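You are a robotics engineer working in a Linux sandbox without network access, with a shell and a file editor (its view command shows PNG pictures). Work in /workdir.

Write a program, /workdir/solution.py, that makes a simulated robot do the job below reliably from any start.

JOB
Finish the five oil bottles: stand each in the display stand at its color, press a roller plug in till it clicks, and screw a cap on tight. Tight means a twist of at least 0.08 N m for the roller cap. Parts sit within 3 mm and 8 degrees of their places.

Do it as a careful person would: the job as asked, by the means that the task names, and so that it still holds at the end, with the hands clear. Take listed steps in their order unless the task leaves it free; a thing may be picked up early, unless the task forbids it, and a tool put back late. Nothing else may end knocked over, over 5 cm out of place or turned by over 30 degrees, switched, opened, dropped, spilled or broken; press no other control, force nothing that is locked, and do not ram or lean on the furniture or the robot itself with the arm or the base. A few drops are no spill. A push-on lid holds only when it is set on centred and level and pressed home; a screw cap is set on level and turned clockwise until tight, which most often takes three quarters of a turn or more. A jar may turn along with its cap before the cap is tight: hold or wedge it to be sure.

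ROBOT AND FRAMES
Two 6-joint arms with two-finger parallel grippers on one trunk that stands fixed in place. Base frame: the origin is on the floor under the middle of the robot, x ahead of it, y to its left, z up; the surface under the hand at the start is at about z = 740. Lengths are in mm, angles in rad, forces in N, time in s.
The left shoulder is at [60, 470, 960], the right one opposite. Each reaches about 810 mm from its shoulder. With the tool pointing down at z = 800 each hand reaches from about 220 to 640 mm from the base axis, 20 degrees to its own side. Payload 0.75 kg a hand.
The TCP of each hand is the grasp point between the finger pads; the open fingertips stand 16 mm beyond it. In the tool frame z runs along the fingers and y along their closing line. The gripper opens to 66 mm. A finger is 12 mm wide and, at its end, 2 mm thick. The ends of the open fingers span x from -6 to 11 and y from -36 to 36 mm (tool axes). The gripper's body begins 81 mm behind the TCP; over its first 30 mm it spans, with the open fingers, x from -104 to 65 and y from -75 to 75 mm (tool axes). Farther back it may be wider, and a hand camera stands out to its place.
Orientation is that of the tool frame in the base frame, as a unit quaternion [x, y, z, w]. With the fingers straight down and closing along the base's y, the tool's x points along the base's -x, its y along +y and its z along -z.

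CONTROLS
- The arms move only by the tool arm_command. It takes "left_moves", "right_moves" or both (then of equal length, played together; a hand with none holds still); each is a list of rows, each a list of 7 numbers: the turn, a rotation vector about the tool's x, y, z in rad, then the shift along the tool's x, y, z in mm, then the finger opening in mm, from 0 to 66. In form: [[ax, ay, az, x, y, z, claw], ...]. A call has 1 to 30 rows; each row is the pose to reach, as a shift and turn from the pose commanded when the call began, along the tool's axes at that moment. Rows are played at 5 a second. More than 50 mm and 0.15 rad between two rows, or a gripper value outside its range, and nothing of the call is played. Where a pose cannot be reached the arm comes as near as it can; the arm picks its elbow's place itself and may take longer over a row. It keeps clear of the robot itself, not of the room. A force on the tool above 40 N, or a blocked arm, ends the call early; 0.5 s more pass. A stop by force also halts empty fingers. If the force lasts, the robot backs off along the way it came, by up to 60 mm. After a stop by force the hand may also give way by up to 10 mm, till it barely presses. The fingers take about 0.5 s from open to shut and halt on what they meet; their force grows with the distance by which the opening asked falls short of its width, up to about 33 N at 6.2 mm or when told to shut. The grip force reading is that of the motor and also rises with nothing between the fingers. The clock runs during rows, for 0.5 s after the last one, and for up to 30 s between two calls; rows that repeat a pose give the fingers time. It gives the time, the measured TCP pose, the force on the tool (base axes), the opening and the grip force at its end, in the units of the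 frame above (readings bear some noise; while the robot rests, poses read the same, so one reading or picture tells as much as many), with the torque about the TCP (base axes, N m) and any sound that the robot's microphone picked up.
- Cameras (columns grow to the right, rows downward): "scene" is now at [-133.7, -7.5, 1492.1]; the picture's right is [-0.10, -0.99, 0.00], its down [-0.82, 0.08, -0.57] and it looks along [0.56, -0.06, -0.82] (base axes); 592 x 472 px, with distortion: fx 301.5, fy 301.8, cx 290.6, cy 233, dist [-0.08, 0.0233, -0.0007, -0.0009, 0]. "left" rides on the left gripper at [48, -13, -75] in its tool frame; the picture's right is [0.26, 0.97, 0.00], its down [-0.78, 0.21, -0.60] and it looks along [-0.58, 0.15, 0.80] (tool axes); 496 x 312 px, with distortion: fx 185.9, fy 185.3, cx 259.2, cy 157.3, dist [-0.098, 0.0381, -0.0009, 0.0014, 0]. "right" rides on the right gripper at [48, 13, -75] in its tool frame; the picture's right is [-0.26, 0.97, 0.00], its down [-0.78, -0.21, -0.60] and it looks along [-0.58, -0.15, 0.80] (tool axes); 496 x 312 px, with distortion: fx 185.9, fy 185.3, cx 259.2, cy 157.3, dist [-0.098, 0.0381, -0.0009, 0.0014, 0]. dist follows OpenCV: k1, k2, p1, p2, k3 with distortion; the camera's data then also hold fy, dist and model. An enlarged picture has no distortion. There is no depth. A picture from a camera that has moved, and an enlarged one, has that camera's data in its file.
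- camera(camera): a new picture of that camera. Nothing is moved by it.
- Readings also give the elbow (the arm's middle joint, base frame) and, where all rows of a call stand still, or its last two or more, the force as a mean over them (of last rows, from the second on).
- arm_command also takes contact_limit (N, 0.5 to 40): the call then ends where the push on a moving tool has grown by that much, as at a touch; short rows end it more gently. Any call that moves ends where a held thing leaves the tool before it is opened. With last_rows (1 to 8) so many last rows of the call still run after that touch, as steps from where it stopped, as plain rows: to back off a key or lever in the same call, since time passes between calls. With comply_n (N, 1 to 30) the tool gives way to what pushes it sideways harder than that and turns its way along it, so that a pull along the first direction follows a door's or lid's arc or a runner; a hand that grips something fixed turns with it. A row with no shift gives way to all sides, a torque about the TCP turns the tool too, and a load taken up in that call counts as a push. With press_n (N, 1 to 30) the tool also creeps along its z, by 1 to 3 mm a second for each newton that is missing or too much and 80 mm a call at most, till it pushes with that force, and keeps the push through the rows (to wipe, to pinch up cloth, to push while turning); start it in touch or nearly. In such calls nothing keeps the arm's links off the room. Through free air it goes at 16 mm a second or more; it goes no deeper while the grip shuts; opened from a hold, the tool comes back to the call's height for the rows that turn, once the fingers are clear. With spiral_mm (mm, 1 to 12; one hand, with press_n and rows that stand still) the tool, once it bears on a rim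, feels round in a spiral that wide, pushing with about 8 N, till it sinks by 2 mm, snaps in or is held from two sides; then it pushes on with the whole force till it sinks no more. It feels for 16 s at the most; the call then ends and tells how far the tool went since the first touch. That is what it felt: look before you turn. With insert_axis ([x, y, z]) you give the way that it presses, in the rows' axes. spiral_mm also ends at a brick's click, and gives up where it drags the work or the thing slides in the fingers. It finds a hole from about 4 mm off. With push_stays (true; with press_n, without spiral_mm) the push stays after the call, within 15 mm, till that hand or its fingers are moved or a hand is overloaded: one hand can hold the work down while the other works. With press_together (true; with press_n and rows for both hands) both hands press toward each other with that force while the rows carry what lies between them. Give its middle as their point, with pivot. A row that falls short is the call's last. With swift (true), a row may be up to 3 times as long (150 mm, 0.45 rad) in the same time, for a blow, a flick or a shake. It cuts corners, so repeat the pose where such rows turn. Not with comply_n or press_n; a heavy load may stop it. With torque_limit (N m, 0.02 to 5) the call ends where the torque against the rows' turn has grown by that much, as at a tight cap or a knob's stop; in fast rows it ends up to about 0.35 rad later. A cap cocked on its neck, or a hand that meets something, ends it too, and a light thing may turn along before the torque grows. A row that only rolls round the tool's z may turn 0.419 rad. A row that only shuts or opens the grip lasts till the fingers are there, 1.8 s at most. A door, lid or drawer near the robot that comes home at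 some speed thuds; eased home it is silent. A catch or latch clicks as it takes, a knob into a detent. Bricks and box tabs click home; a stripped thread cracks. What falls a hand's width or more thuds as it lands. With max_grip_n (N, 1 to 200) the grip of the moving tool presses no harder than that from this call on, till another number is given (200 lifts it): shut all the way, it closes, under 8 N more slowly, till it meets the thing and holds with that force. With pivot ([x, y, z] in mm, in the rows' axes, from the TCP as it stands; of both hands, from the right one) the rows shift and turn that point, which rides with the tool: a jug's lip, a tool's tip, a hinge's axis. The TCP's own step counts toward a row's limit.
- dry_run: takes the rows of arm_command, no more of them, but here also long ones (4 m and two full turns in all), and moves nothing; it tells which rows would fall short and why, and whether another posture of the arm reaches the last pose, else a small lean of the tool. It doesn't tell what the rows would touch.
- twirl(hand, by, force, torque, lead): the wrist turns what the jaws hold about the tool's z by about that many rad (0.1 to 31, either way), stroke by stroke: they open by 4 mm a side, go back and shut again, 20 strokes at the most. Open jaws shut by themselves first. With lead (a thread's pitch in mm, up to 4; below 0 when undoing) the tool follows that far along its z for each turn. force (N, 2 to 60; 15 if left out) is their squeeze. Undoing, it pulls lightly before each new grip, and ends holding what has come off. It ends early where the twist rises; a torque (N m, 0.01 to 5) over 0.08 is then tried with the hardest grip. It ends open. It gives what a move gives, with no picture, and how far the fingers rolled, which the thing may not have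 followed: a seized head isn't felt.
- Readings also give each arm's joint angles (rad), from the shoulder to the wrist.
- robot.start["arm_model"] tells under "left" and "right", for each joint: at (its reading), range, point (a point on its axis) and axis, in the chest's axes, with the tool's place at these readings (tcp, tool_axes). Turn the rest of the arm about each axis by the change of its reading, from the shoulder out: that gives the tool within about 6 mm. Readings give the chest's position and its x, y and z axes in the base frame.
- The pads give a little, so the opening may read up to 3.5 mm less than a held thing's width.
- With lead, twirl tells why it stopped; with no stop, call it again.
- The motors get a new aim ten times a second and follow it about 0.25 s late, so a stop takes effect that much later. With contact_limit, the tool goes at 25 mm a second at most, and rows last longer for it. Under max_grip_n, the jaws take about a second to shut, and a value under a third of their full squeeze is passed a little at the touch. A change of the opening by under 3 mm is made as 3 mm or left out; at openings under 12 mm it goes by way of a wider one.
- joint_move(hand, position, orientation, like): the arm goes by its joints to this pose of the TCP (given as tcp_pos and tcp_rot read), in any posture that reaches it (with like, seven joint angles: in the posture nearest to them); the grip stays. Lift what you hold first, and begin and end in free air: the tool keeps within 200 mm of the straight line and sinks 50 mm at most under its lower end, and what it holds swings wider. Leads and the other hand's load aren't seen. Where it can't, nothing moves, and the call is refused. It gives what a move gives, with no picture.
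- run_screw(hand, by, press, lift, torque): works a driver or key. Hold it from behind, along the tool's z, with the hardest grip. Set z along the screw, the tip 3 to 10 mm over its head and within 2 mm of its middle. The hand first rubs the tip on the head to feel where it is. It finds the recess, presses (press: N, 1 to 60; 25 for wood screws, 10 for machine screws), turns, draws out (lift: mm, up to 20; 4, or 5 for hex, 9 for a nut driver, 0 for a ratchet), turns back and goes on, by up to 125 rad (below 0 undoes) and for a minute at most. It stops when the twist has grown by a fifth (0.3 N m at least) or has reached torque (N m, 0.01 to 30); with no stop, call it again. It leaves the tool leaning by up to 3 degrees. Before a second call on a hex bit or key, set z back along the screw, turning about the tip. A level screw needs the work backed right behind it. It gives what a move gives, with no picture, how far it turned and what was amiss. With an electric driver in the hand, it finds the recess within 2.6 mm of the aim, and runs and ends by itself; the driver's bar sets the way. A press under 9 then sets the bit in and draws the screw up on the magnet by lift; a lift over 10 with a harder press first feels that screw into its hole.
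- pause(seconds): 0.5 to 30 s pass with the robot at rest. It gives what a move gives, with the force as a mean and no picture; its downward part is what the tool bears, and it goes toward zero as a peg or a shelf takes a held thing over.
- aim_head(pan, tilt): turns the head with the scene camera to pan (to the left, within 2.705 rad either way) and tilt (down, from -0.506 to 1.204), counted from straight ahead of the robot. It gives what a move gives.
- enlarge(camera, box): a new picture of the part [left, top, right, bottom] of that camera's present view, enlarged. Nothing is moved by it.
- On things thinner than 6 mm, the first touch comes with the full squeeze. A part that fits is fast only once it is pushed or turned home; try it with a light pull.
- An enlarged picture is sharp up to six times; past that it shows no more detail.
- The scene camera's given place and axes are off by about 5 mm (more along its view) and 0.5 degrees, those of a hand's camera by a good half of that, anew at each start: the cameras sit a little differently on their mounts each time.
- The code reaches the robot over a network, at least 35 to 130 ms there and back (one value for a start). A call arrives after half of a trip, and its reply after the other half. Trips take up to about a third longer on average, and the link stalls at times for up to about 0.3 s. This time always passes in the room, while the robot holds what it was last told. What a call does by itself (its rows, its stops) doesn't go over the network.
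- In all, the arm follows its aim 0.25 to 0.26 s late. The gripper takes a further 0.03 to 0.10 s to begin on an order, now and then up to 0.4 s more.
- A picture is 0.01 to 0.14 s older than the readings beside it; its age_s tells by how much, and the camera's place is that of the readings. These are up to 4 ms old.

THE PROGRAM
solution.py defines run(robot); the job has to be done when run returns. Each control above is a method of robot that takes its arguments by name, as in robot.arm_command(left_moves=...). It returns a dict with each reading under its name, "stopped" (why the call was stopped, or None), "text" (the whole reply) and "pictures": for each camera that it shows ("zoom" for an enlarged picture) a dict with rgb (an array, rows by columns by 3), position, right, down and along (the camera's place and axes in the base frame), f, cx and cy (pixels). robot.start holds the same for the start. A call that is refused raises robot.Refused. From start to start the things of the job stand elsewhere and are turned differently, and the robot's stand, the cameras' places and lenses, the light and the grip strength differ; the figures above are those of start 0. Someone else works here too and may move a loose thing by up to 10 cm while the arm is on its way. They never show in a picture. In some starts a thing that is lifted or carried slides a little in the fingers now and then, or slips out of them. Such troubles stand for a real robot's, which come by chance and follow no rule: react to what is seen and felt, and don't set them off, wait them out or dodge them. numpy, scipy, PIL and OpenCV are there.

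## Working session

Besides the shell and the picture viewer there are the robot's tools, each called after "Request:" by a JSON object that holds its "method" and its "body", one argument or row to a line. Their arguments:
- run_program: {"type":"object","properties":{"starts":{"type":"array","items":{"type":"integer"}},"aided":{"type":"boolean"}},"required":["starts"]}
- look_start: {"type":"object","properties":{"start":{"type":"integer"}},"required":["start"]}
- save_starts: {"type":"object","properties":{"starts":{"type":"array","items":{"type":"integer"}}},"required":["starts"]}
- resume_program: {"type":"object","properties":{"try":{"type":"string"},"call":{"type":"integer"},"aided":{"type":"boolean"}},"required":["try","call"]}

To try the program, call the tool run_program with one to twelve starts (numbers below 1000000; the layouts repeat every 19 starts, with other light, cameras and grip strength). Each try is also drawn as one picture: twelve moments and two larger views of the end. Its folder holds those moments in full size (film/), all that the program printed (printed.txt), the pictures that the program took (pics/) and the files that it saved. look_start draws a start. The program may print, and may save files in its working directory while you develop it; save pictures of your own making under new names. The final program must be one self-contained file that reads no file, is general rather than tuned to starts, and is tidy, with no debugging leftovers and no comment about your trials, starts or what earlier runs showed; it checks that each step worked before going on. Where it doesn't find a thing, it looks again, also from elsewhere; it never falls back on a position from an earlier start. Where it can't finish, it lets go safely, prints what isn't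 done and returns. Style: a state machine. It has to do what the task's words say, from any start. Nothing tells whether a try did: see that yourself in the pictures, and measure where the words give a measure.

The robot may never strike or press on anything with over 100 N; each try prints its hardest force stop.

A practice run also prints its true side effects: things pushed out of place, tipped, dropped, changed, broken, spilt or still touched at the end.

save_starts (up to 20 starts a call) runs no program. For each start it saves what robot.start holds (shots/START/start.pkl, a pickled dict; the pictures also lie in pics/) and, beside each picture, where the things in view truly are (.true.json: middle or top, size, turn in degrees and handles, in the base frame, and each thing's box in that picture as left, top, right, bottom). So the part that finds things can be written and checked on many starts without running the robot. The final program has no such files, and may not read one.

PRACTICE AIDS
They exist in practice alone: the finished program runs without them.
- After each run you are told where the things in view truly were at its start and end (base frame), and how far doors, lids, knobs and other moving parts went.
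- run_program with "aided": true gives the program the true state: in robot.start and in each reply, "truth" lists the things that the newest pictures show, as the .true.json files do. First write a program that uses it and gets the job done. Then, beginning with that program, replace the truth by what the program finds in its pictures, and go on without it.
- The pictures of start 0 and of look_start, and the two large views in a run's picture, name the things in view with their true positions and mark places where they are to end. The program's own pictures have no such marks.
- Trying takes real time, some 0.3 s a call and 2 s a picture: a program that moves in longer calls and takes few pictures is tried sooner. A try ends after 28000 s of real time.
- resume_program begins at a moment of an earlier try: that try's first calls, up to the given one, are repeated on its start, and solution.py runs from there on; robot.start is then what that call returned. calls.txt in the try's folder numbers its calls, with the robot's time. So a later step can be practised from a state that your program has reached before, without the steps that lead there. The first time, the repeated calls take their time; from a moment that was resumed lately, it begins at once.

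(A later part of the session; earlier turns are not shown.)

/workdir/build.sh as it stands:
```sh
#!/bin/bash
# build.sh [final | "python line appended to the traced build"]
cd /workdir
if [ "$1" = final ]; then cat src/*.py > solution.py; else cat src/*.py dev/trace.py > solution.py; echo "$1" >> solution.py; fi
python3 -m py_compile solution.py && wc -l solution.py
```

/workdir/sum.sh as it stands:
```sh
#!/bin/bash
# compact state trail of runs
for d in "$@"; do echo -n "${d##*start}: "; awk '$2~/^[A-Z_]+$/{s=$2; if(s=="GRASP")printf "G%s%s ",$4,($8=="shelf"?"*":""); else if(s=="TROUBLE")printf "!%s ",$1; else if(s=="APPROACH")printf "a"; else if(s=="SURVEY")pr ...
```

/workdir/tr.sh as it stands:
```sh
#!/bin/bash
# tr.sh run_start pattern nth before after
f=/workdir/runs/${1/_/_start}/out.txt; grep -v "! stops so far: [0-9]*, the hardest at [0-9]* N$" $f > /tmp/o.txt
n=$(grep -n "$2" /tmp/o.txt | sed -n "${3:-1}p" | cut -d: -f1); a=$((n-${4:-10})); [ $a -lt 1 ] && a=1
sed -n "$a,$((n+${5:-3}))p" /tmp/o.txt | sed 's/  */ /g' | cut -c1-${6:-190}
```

```bash
cd /workdir && ./sum.sh runs/036_start*; ./tr.sh 036_85 "would not go in" 1 70 25 200
```

```text
100: SV aGb3 aGb2 aGb1 aGb0 SV SEARCH aGb4 aGp* aGp aGp* aGp aGp* aGp aGp* aGp aGp* aSV SEARCH aGc sst aGc sst aGc sst aGc* aGc sst R  715 END [1, 5, 5, 5, 5] t1774 cpu 253
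85: SV aGb3 aGb4 aGb2 aGb1 aGb0 aGp aGp aGp* aGp aGp* aGp !418 SV aGp aGp* aGp aGc sst !647 SV aGc sst aGc sst aGc* aGc sst !842 SV st aGc* aGc sst R  957 END [5, 5, 5, 5, 5] t2153 cpu 260
86: SV aGb1 aGb3 aGb4 aGb0 aGb2* aGb2 aGp aGp aGp aGp* aGp aGp* aGp aGc sst aGc aGc ssst st aGc sst aGc* aGc aaGc sst R  689 END [5, 5, 5, 5, 5] t1709 cpu 161
87: SV aGb3 aGb2 aGb0 aGb4* aGb4 aGb1* aGb1 aGp aGp aGp aGp PH aGp* aGp PH aGc sst aGc sst aGc sst aGc sst aGc* aGc sst R  740 END [5, 5, 5, 5, 5] t1761 cpu 145
88: SV aGb4 aGb2 aGb1 aGb0 aGb3* aGb3 aGp aGp* aGp aaGp aaGp* aGp aGp* aGp aGp* aGp aGc sst !447 SV aGc sst aGc sst aGc sst aGc* aGc sst R  707 END [5, 5, 5, 5, 5] t1766 cpu 214
89: SV aGb2 aGb3 aGb1 aGb4 aGb0 aGp aGp aGp* aGp aGp* aGp aGp* aGp aGc sst aGc sst aGc sst aGc* aGc sst aGc* aGc sst R  686 END [5, 5, 5, 5, 5] t1697 cpu 181
90: SV aGb3 aGb4 aGb2 aGb1 aGb0 aGp aGp aGp aGp PH aGp* aGp aGc sst aGc sst aGc sst aGc sst aGc* aGc sst R  756 END [5, 5, 5, 5, 5] t1755 cpu 144
91: SV aGb3 aGb2 aGb0 aGb4* aGb4 aGb1* aGb1 aGp PH PH aGp aGp aGp aGp* aGp aGc sst aGc sst aGc sst aGc* aGc sst aGc* aGc sst R  758 END [5, 5, 5, 5, 5] t1820 cpu 164
92: SV aGb3 aGb2 aGb0 aGb4* aGb4 aGb1* aGb1 aGp aGp aGp aGp* aGp aGp* aGp aGc sst aGc sst aGc sst aGc* aGc sst aGc* aGc sst R  720 END [5, 5, 5, 5, 5] t1738 cpu 149
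93: SV aGb2 aGb1 aGb0 aGb3* aGb3 aGb4* aGb4 !180 SV aGb4 aGp aGp* aGp aGp* aGp aGp* aGp aGp* aGp aGc sst aGc sst aGc* aGc sst aGc* aGc sst aGc* aGc sst R  777 END [5, 5, 5, 5, 5] t1911 cpu 236
94: SV aGb2 aGb3 aGb4 aGb0 aGb1* aGb1 aGp aGp aGp* aGp aGp* aGp aGp* aGp aGc sst aGc sst aGc sst aGc* aGc sst aGc sst R  758 END [5, 5, 5, 5, 5] t1909 cpu 172
96: SV aGb2 aGb3 aGb1 aGb4 aGb0 aaGp aaGp* aGp aGp* aGp aGp* aGp aGp* aGp PH PH aGp* aGp aGc sst aGc sst aGc sst aGc sst aGc* aGc sst R  764 END [5, 5, 5, 5, 5] t1924 cpu 208
 271 INSERT t592 
 272 fit check_load share 0.82/88 [ 0.9 -0.0] [-0.3 1.7 0.0] err [ 0.3 -0.7 -0.1] tilt 2/1
 274 fit seat share 0.75/114 [-0.1 -0.3] [ 0.6 -1.0 -0.5] err [ 0.5 -0.5 0.0] tilt 0/0
 275 line [-0.2 1.0 -1.9]
 277 line [1.1 1.9 4.0]
 282 press False sank [ 0.3 0.5 -0.1] steps 4
 284 fit check_load share 0.85/83 [-0.6 0.9] [-1.3 0.0 0.4] err [ 1.1 -2.2 -0.1] tilt 1/1
 286 fit seat share 0.77/117 [-0.1 -0.3] [ 0.7 -1.0 -0.5] err [ 0.3 -0.5 -0.0] tilt 0/0
 287 line [-0.2 1.4 -0.4]
 289 line [1.2 1.6 3.3]
 293 ! heard: snap
 294 press True sank [-1.8 -1.0 -6.8] steps 4
 295 CHECK t621 
 299 examine 2 stage 3 gap -0.2 bottle [ 0.0 -0.1 791.0] t0 plug [ 0.0 -1.1 830.0] t3 stand [429.0 -56.0 763.0] t0
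 299 APPROACH t630 p 341,-188L-59 0.67 -> shelf p 276,-59L-59 0.00 right cost 1.3 lean 90 skew -0 open 29
 302 obs =c 376,-206L89 0.78/0.6; =c 405,-269L9 0.76/1.2; =p 341,-188L-58 0.74;
 302 GRASP t637 p 341,-188L-58 0.74 -> shelf p 276,-59L-59 0.00 right cost 1.3 lean 90 skew -0 open 29
 305 fit grasp share 0.77/173 [0.2 1.2] [-0.8 0.3 -0.3] err [ 0.1 -0.4 0.7] tilt 93/94
 307 line [1.3 0.1 1.3]
 310 CARRY t656 opening 13.3
 310 SHELVE t656 
 312 line [0.7 1.0 1.1]
 313 APPROACH t666 p 276,-59L-59 0.74 -> 1 right cost 0.2 lean 56 skew 0 open 29
 316 obs =p 279,-59L-63 0.73; =p 312,-123L123 0.65;
 316 GRASP t672 p 279,-59L-63 0.73 -> 1 right cost 0.3 lean 61 skew 0 open 29
 319 fit grasp share 0.87/181 [-0.4 -0.7] [-0.3 -0.1 -0.1] err [ 0.7 -0.9 0.5] tilt 93/93
 321 line [-1.4 0.0 -0.4]
 324 CARRY t689 opening 13.3
 325 fit check_load share 0.52/37 [-0.1 1.1] [-0.5 0.0 1.7] err [-1.1 -0.5 -0.2] tilt 93/94
 327 INSERT t698 
 328 fit check_load share 0.73/57 [0.5 1.1] [ 0.6 2.0 -0.2] err [ 0.2 0.5 -0.3] tilt 2/1
 330 fit seat share 0.48/73 [-0.1 -0.2] [ 0.4 -2.2 -0.8] err [-0.2 0.0 -0.3] tilt 0/0
 331 line [ 0.1 0.3 -0.8]
 332 line [0.8 1.2 4.1]
 337 press False sank [ 0.2 0.1 -0.6] steps 4
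 339 fit check_load share 0.69/48 [-0.2 0.5] [-1.2 0.2 0.5] err [-0.1 -2.1 -1.1] tilt 2/1
 341 fit seat share 0.44/67 [-0.0 0.0] [ 0.1 -1.7 -1.1] err [-0.5 -0.0 -0.6] tilt 0/0
 342 line [-0.4 0.9 1.6]
 343 line [1.2 1.5 4.5]
 348 press False sank [0.3 0.5 0.1] steps 4
 350 fit check_load share 0.66/46 [-0.2 0.4] [-1.1 0.1 0.1] err [-0.0 -1.4 -0.3] tilt 3/1
 352 fit seat share 0.43/64 [ 0.0 -0.2] [ 0.2 -1.3 -1.0] err [ 0.7 0.7 -0.5] tilt 0/0
 353 line [-0.7 0.4 0.2]
 354 line [1.5 1.7 4.1]
 359 press False sank [ 0.4 0.7 -0.1] steps 4
 361 fit check_load share 0.75/51 [-0.3 0.3] [-0.7 -0.0 0.1] err [-0.2 -1.6 -0.6] tilt 2/0
 363 fit seat share 0.41/63 [-0.0 -0.1] [-0.2 -0.4 -1.2] err [-0.7 1.5 -0.7] tilt 0/0
 364 line [ 0.3 0.8 -0.3]
 365 line [2.3 1.6 4.4]
 370 press False sank [ 0.2 0.1 -0.1] steps 4
 372 fit check_load share 0.83/57 [-0.3 0.1] [-0.5 0.0 0.1] err [ 0.1 -2.1 -0.7] tilt 3/1
 374 fit seat share 0.41/62 [ 0.0 -0.2] [ 0.3 -1.1 -1.0] err [ 0.6 0.8 -0.5] tilt 0/0
 375 line [-0.3 0.6 1.0]
 376 line [0.6 0.7 4.4]
 381 press False sank [-0.1 -0.0 -0.1] steps 4
 383 fit check_load share 0.67/46 [-0.1 0.1] [-0.3 0.0 0.1] err [ 0.3 -1.7 -0.1] tilt 3/0
 385 fit seat share 0.40/60 [ 0.0 -0.2] [-0.1 -1.1 -1.1] err [ 0.2 0.7 -0.6] tilt 0/0
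 386 line [-1.3 1.1 0.7]
 388 line [0.8 1.4 4.2]
 393 press False sank [ 0.1 0.6 -0.1] steps 4
 395 fit check_load share 0.74/51 [-0.2 0.1] [-0.5 0.1 0.1] err [ 0.2 -2.2 -1.0] tilt 2/0
 397 fit seat share 0.44/66 [-0.0 -0.1] [-0.2 -1.5 -0.9] err [ 0.1 0.1 -0.4] tilt 0/0
 398 line [1.0 1.1 0.6]
 400 line [1.1 0.5 4.6]
 405 press False sank [ 0.1 -0.1 -0.1] steps 4
 407 fit check_load share 0.71/49 [-0.0 0.0] [-0.4 0.1 0.0] err [-0.6 -1.4 -0.4] tilt 2/0
 409 fit seat share 0.44/66 [-0.1 -0.0] [-0.2 -1.5 -0.9] err [ 0.2 0.1 -0.4] tilt 0/0
 410 line [0.0 1.7 1.6]
 412 line [1.2 0.7 4.2]
 417 press False sank [ 0.3 0.5 -0.3] steps 4
 418 TROUBLE the plug would not go in
 418 RECOVER t799 
 423 line [0.0 0.9 0.7]
 424 line [-0.5 0.0 0.7]
 425 line [-0.4 0.2 0.6]
 429 follow [0.0 0.0 0.0] [-0.0 -0.0 -0.0]
 432 examine 1 stage 1 gap 0.0 bottle [ -0.4 -0.2 791.0] t0 stand [429.0 -56.0 763.0] t0
 432 SURVEY t840 
 434 follow [0.0 0.0 0.0] [ 0.0 0.0 -0.0]
 435 obs
 436 obs =p 281,-55L-63 0.71; =p 310,-124L124 0.64;
 437 obs =c 402,-269L8 0.80/1.5; =c 360,-366L20 0.80/0.9; =c 374,-207L88 0.79/0.5; =p 281,-55L-63 0.69; =p 310,-124L123 0.63;
 438 obs =c 402,-269L8 0.81/1.7; =c 360,-366L20 0.79/1.1;
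 439 obs
 440 obs
 441 obs =c 507,-192L-142 0.81/0.7; =c 402,-269L8 0.81/1.9; =c 500,-310L92 0.80/0.8; =c 374,-207L88 0.79/0.4; =p 310,-124L124 0.61;
 442 obs =c 500,-310L92 0.83/0.9; =c 402,-269L8 0.80/2.0; =c 360,-366L20 0.78/1.2;
 442 APPROACH t847 p 281,-55L-63 0.69 -> 1 right cost 0.3 lean 61 skew 0 open 29
 445 obs =p 312,-124L124 0.71; =p 283,-55L-64 0.69;
 445 GRASP t879 p 283,-55L-64 0.69 -> 1 right cost 0.3 lean 61 skew 0 open 29
 448 fit grasp share 0.86/179 [-1.2 0.3] [-0.5 -0.2 -0.0] err [ 1.2 -0.3 0.5] tilt 93/93
 450 line [-0.5 0.5 0.4]
 452 CARRY t895 opening 13.0
 453 fit check_load share 0.66/51 [0.5 1.1] [0.7 2.0 0.9] err [ 0.4 -0.3 -1.0] tilt 94/94
 455 INSERT t904 
 456 fit check_load share 0.78/62 [0.0 0.9] [-1.5 0.3 -0.0] err [ 0.8 -1.6 0.5] tilt 0/1
```

```bash
cd /workdir && ls runs/036_start85 runs/ | head -40; awk 'length>125{print FILENAME": "FNR": "length}' src/*.py; for d in runs/036_start*; do echo -n "$d "; grep -o "stand \[[^]]*\]" $d/out.txt | sed -n '1p;$p' | tr '\n' ' '; echo; done
```

```text
runs/:
002_start1
003_start1
004_start1
004_start20
004_start3
005_start1
006_start1
007_start1
008_start1
009_start1
010_start1
011_start1
012_start1
013_start1
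014_start1
015_start1
016_start1
017_start1
018_start1
019_start1
020_start1
021_start1
022_start1
023_start1
024_start1
025_start1
026_start1
027_start1
028_start38
028_start40
028_start42
028_start43
028_start45
028_start46
028_start50
028_start52
029_start1
029_start20
029_start3
src/45_things.py: 57: 137
src/45_things.py: 62: 132
src/47_find.py: 27: 132
src/47_find.py: 31: 136
src/47_find.py: 64: 133
src/48_world.py: 24: 126
src/48_world.py: 88: 131
src/48_world.py: 91: 132
src/48_world.py: 114: 131
src/48_world.py: 143: 126
src/50_arm.py: 335: 126
src/60_plan.py: 27: 126
src/60_plan.py: 56: 126
src/60_plan.py: 65: 140
src/60_plan.py: 72: 128
src/70_job.py: 78: 127
src/70_job.py: 207: 130
src/70_job.py: 212: 127
src/70_job.py: 213: 130
src/70_job.py: 368: 132
runs/036_start100 stand [ 431.0 -161.0  763.0] stand [ 426.0 -163.0  763.0] 
runs/036_start85 stand [431.0 -60.0 763.0] stand [428.0 -61.0 763.0] 
runs/036_start86 stand [481.0  -9.0 763.0] stand [473.0 -12.0 763.0] 
runs/036_start87 stand [532.0 -60.0 763.0] stand [519.0 -59.0 763.0] 
runs/036_start88 stand [ 532.0 -161.0  763.0] stand [ 517.0 -163.0  763.0] 
runs/036_start89 stand [482.0 -11.0 763.0] stand [475.0 -10.0 763.0] 
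runs/036_start90 stand [582.0 -60.0 763.0] stand [563.0 -62.0 763.0] 
runs/036_start91 stand [431.0 -59.0 763.0] stand [425.0 -56.0 763.0] 
runs/036_start92 stand [531.0 -59.0 763.0] stand [521.0 -61.0 763.0] 
runs/036_start93 stand [482.0 -60.0 763.0] stand [475.0 -61.0 763.0] 
runs/036_start94 stand [580.0 -11.0 763.0] stand [562.0 -13.0 763.0] 
runs/036_start96 stand [482.0 -10.0 763.0] stand [478.0 -13.0 763.0] 
```

```bash
cd /workdir && ls runs/036_start90 runs/036_start90/film; cat runs/036_start90/printed.txt | head -60 | cut -c1-400
```

```text
runs/036_start90:
calls.txt
film
film.png
log.pkl
out.txt
pics
printed.txt
solution.py

runs/036_start90/film:
00_0s.png
01_42s.png
02_88s.png
03_162s.png
04_283s.png
05_392s.png
06_603s.png
07_795s.png
08_986s.png
09_1221s.png
10_1430s.png
11_1755s.png
All five bottles stand at their colours, plugged and capped.
```

View /workdir/runs/036_start90/film.png

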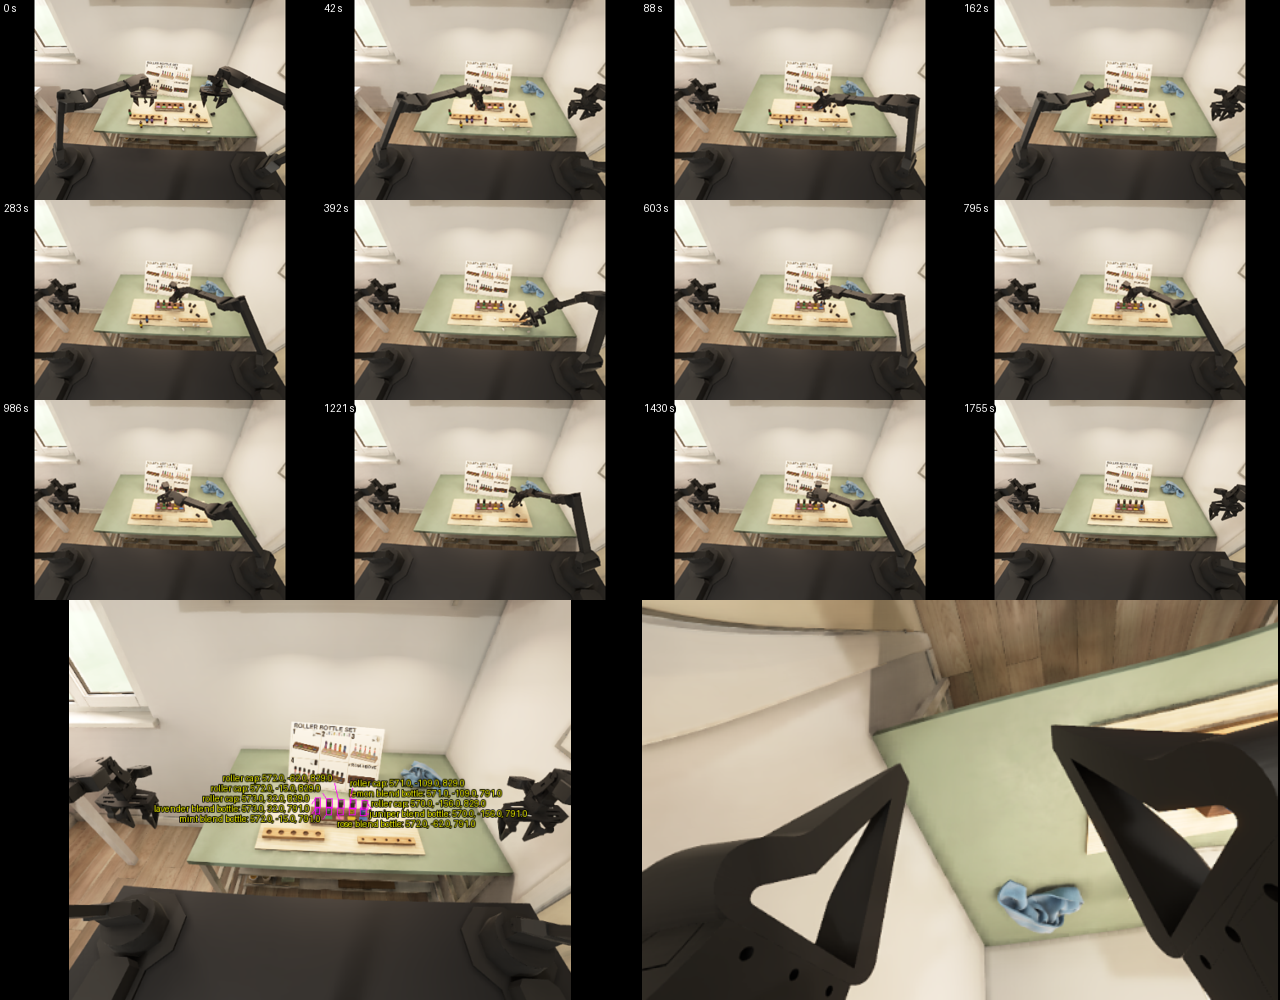

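```bash
cd /workdir && python3 -c "
from PIL import Image
a=Image.open('runs/036_start90/film.png'); print(a.size)
b=a.crop((270,760,410,860)).resize((840,600),Image.LANCZOS)
c=Image.open('start0/pics/000_scene.png'); print(c.size)
c=c.resize((c.size[0]*600//c.size[1],600),Image.LANCZOS)
o=Image.new('RGB',(840+c.size[0],600)); o.paste(b,(0,0)); o.paste(c,(840,0)); o.save('pics/show.png')"
```

```text
(1280, 1000)
(592, 472)
```

View /workdir/pics/show.png

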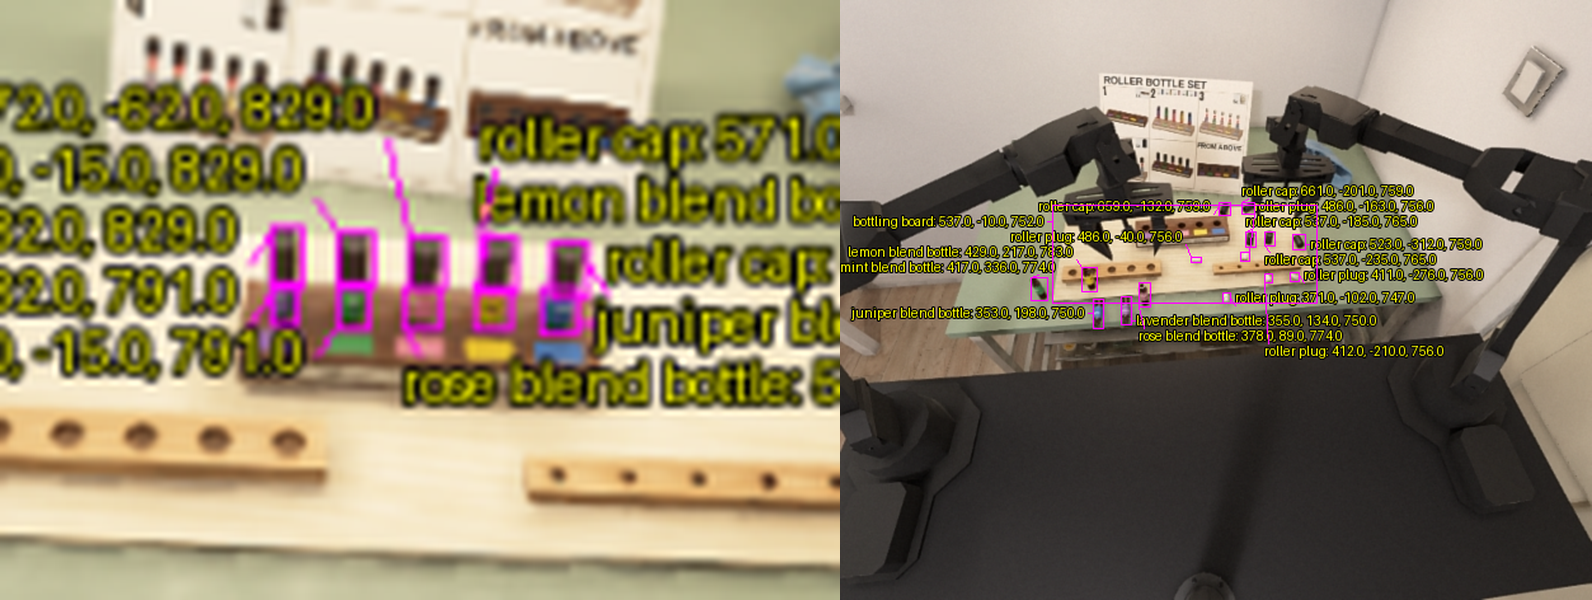

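```bash
cd /workdir && cp -r src old/src_036 && awk 'length>120{print FILENAME":"FNR": "$0}' src/*.py; cat dev/mkresume.py; cat dev/t_stat.py
```

```text
src/30_view.py:39:             flat = cv2.undistortPoints(flat.reshape(-1, 1, 2), np.eye(3), np.array(self.dist, float)).reshape(flat.shape)
src/40_board.py:61: STAND_EDGES = np.concatenate([STAND.edges] + [rectangle_edges(patch - PATCH_HALF, patch + PATCH_HALF, STAND.top, 4, False)
src/45_things.py:57: ROLLER = np.array([(7.45, 0), (7.45, 1.5), (6.95, 1.51), (6.95, 10.5), (5.3, 12.4), (4.6, 12.41), (3.4, 14.2), (1.8, 15.2), (0.3, 15.6)])
src/45_things.py:62: PLUG = Part("plug", [(4.6, 0), (5.25, 0.8), (5.25, 7.69), *ROLLER + (0, 7.7)], [(4.8, 0.1), *ROLLER_RINGS + (0, 7.7)], (7.69, 9.21),
src/47_find.py:27:         covered = screened(bench.surroundings(), ground, view.pose[:3, 3]) | (WORKTOP.distance(apply(inv(bench.board), ground)) > 0)
src/47_find.py:31:             fill(self.patches, view.project(apply(bench.stand, Box(patch - PATCH_HALF * 1.15, patch + PATCH_HALF * 1.15).corners())), 1)
src/47_find.py:42:         return np.dstack([cv2.GaussianBlur(cv2.dilate(strength * ramp(direction @ wanted, 0.55, 0.85), disc), (0, 0), blur)
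src/47_find.py:64:         tint = (ramp(hue_gap(self.hue, colour[0]) * (1 + woody), 40, 24) * ramp(self.value, 0.12, 0.2) * ramp(self.light, 0.08, 0.16)
src/47_find.py:72:         peaks = (blob == cv2.dilate(blob, np.ones((int(4 * size) | 1,) * 2))) & (blob > (0.006 if shape is PLUG else 0.12))
src/48_world.py:24:         """Take in what a look has shown. A plug whose click was missed is home if it stays flush under three more presses."""
src/48_world.py:51:         return [thing for thing in self.loose if thing.shape is NEEDS[place.stage] and thing.place in (None, place.index)]
src/48_world.py:88:         self.loose = seen + [old for old in self.loose if not plain(old) and all(thing.distance(old.centre) > 2 for thing in seen)]
src/48_world.py:91:         kinds = [(place.index, place.colour) for place in self.places if place.stage == EMPTY] if part is BOTTLE else [(None, None)]
src/48_world.py:93:             for thing in finder.find(part, colour, [old for old in self.loose if old.shape is part and old.place == index]):
src/48_world.py:95:                     thing.place, thing.score = index, (thing.score + self.measure(finder.view, thing, thorough=False)) / 2
src/48_world.py:114:         return sum(thing.distance(spot) < 5 for spot in self.doubts) + penalty(thing.score - self.CONVINCING[thing.shape], 0.05, 0)
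src/48_world.py:143:         trials = [(shape, gap, refine(view, self.bench, shape, frame, (1.5, 1.5, 1.5, 1.5, 0.8, 1.5), gap, thorough=False)[1])
src/50_arm.py:11: FINGER = np.concatenate([grid(np.linspace(back, front, 4), (0, thick), [z]) for z, back, front, thick in FINGER_SECTIONS])
src/50_arm.py:244:         points = [HAND, *finger_points(WIDE_OPEN)] + ([apply(self.load.frame, self.load.shape.skin)] if self.load else [])
src/50_arm.py:278:         self.note(self.robot.joint_move(hand=self.side, position=frame[:3, 3].tolist(), like=np.insert(aim, 2, 0).tolist(),
src/50_arm.py:335:         guess, fit = max(((guess, bench.fit(view, guess, 4 * spread)) for guess in guesses), key=lambda pair: pair[1].matches)
src/60_plan.py:24:     """Grips and their costs. Those in which a part can be fitted come first; the rest only serve to lay it elsewhere."""
src/60_plan.py:27:         grips += [(pose(facing(0, np.pi / 2) @ turn(2, skew), part.mark * UP) @ pose(None, [aside, 0, part.bite] - FINGERTIP),
src/60_plan.py:56:         fingers = np.array([crowding((FINGER + (span + GAPS[:, None])[..., None, None] * [0, 1, 0]) * [1, side, 1], 4, 1, 3.5)
src/60_plan.py:65:                 cost += (norm((self.frames - snag)[..., :3, :3], axis=(2, 3)) < 0.5) & (norm((self.frames - snag)[..., :2, 3], axis=2) < 20)
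src/60_plan.py:72:         return Way(self.cost[arm, grip, spin], self.arms[arm], frame @ pose(None, [0, (first - second) / 2, 0]), first + second)
src/60_plan.py:109:         fits = {place: ways(self.world.seated(place, part)).cost.min(2) + fitting for place in {place for _, place in pairs}}
src/60_plan.py:120:                 moves += [option(thing, place, shelf, there + 1 + (there + fits[place]).min()) for thing, place in pairs]
src/60_plan.py:126:         return min(((goal, Ways(self.world, [arm], goal, grip).best()) for goal in goals), key=lambda pair: pair[1].cost)
src/60_plan.py:130:         ways = Ways(self.world, self.arms, thing, np.array([side_grip(thing.shape, lean) for lean in LEANS]), lift=False)
src/70_job.py:65:         for spot in apply(self.bench.board, grid((-150, -10, 130), side * np.array([210, 350, 70, -70, -210, -350]), [0])):
src/70_job.py:78:         places = [place for place in self.world.places if place.stage < TIGHT and place.tries[NEEDS[place.stage]] < self.TRIES]
src/70_job.py:82:         places = sorted((place for place in places if NEEDS[place.stage] is part), key=self.planner.remoteness, reverse=True)
src/70_job.py:207:         """Cant the bottle so that it wedges in its hole, where it holds about twice the twist needed, and turn until it slips."""
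src/70_job.py:212:         cants = [about(foot, tilt(7 * share * hinge)) @ about(head, tilt(5 * share * hinge)) for share in np.linspace(0, 1, 5)]
src/70_job.py:213:         path = [cant @ arc[0] for cant in cants] + [cants[-1] @ frame for frame in arc] + [cant @ arc[-1] for cant in cants[::-1]]
src/70_job.py:226:         return self.finish if before == [place.stage for place in self.world.places] or self.reviews > 2 else self.choose
src/70_job.py:257:         print("Not done: " + "; ".join(left) if left else "All five bottles stand at their colours, plugged and capped.")
src/70_job.py:368: CALIBRATION_POSES = ((-70, -120, 180, 0, 0, 0), (-70, -120, 150, 0, 0, 70), (-60, -100, 150, 0, 0, -70), (-80, -60, 150, 20, 20, 0),
# mkresume.py dir state nth [extra.py] : builds solution.py that resumes at that state
exec(open('/workdir/dev/env.py').read())
L=[(n,kw) for n,name,kw,r in loadlog(sys.argv[1]) if name=='note:state' and loads(kw)['name']==sys.argv[2]]
n,b=[x for x in L if x[0]>=int(sys.argv[3])][0]
os.system('./build.sh ""')
open('solution.py','a').write('RESUME=%r\n'%base64.b64encode(b)+(open(sys.argv[4]).read() if len(sys.argv)>4 else ''))
print('call',n,len(b))
import sys,re,collections
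import numpy as np
att=collections.defaultdict(list); first=collections.defaultdict(list); rel=[]; fol=[]; nol=collections.Counter(); pr=[]
for d in sys.argv[1:]:
    L=[re.sub(' +',' ',l.strip()) for l in open(d+'/out.txt')]
    part=None; st=None; k=0; r0={}; r1={}; new=False
    for l in L:
        m=re.match(r'\d+ ([A-Z_]+) t\d+ ?(.?)',l)
        if m:
            if st=='INSERT': att[part].append(k)
            st=m.group(1); k=0
            if st=='GRASP': part=m.group(2); new=True
        if 'no locate' in l: nol[st]+=1
        if 'fit check_load' in l:
            k+=1
            v=[float(x) for x in re.findall(r'-?\d+\.\d+',l)]
            first[part,new].append((v[:6],d[-2:]+':'+l.split()[0])); new=False
        m=re.search(r'examine (\d) stage (\d).* rel (-?\d+)',l)
        if m: r0.setdefault(m.group(1),int(m.group(3))); r1[m.group(1)]=int(m.group(3))
        if 'follow' in l: fol.append([float(x) for x in re.findall(r'-?\d+\.\d+',l)])
        m=re.search(r'press (\w+) .*steps (\d+)',l)
        if m: pr.append(st[0]+m.group(1)[0]+m.group(2))
    print(d,'rel',[(r1[k]-r0[k]+180)%360-180 for k in sorted(r0)],*pr); pr=[]
for p in att: print(p,sorted(collections.Counter(att[p]).items()))
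np.set_printoptions(precision=2,suppress=True)
for p in sorted(first):
    a=np.array([v for v,_ in first[p]]); print(p,len(a),'share min %.2f'%a[:,0].min(),'mean',a[:,1:].mean(0),'sd',a[:,1:].std(0),'max',abs(a[:,1:]).max(0),[first[p][i][1] for i in abs(a[:,[2,3,5]]).argmax(0)])
print('follow max',abs(np.array(fol)).max(0),dict(nol))
```

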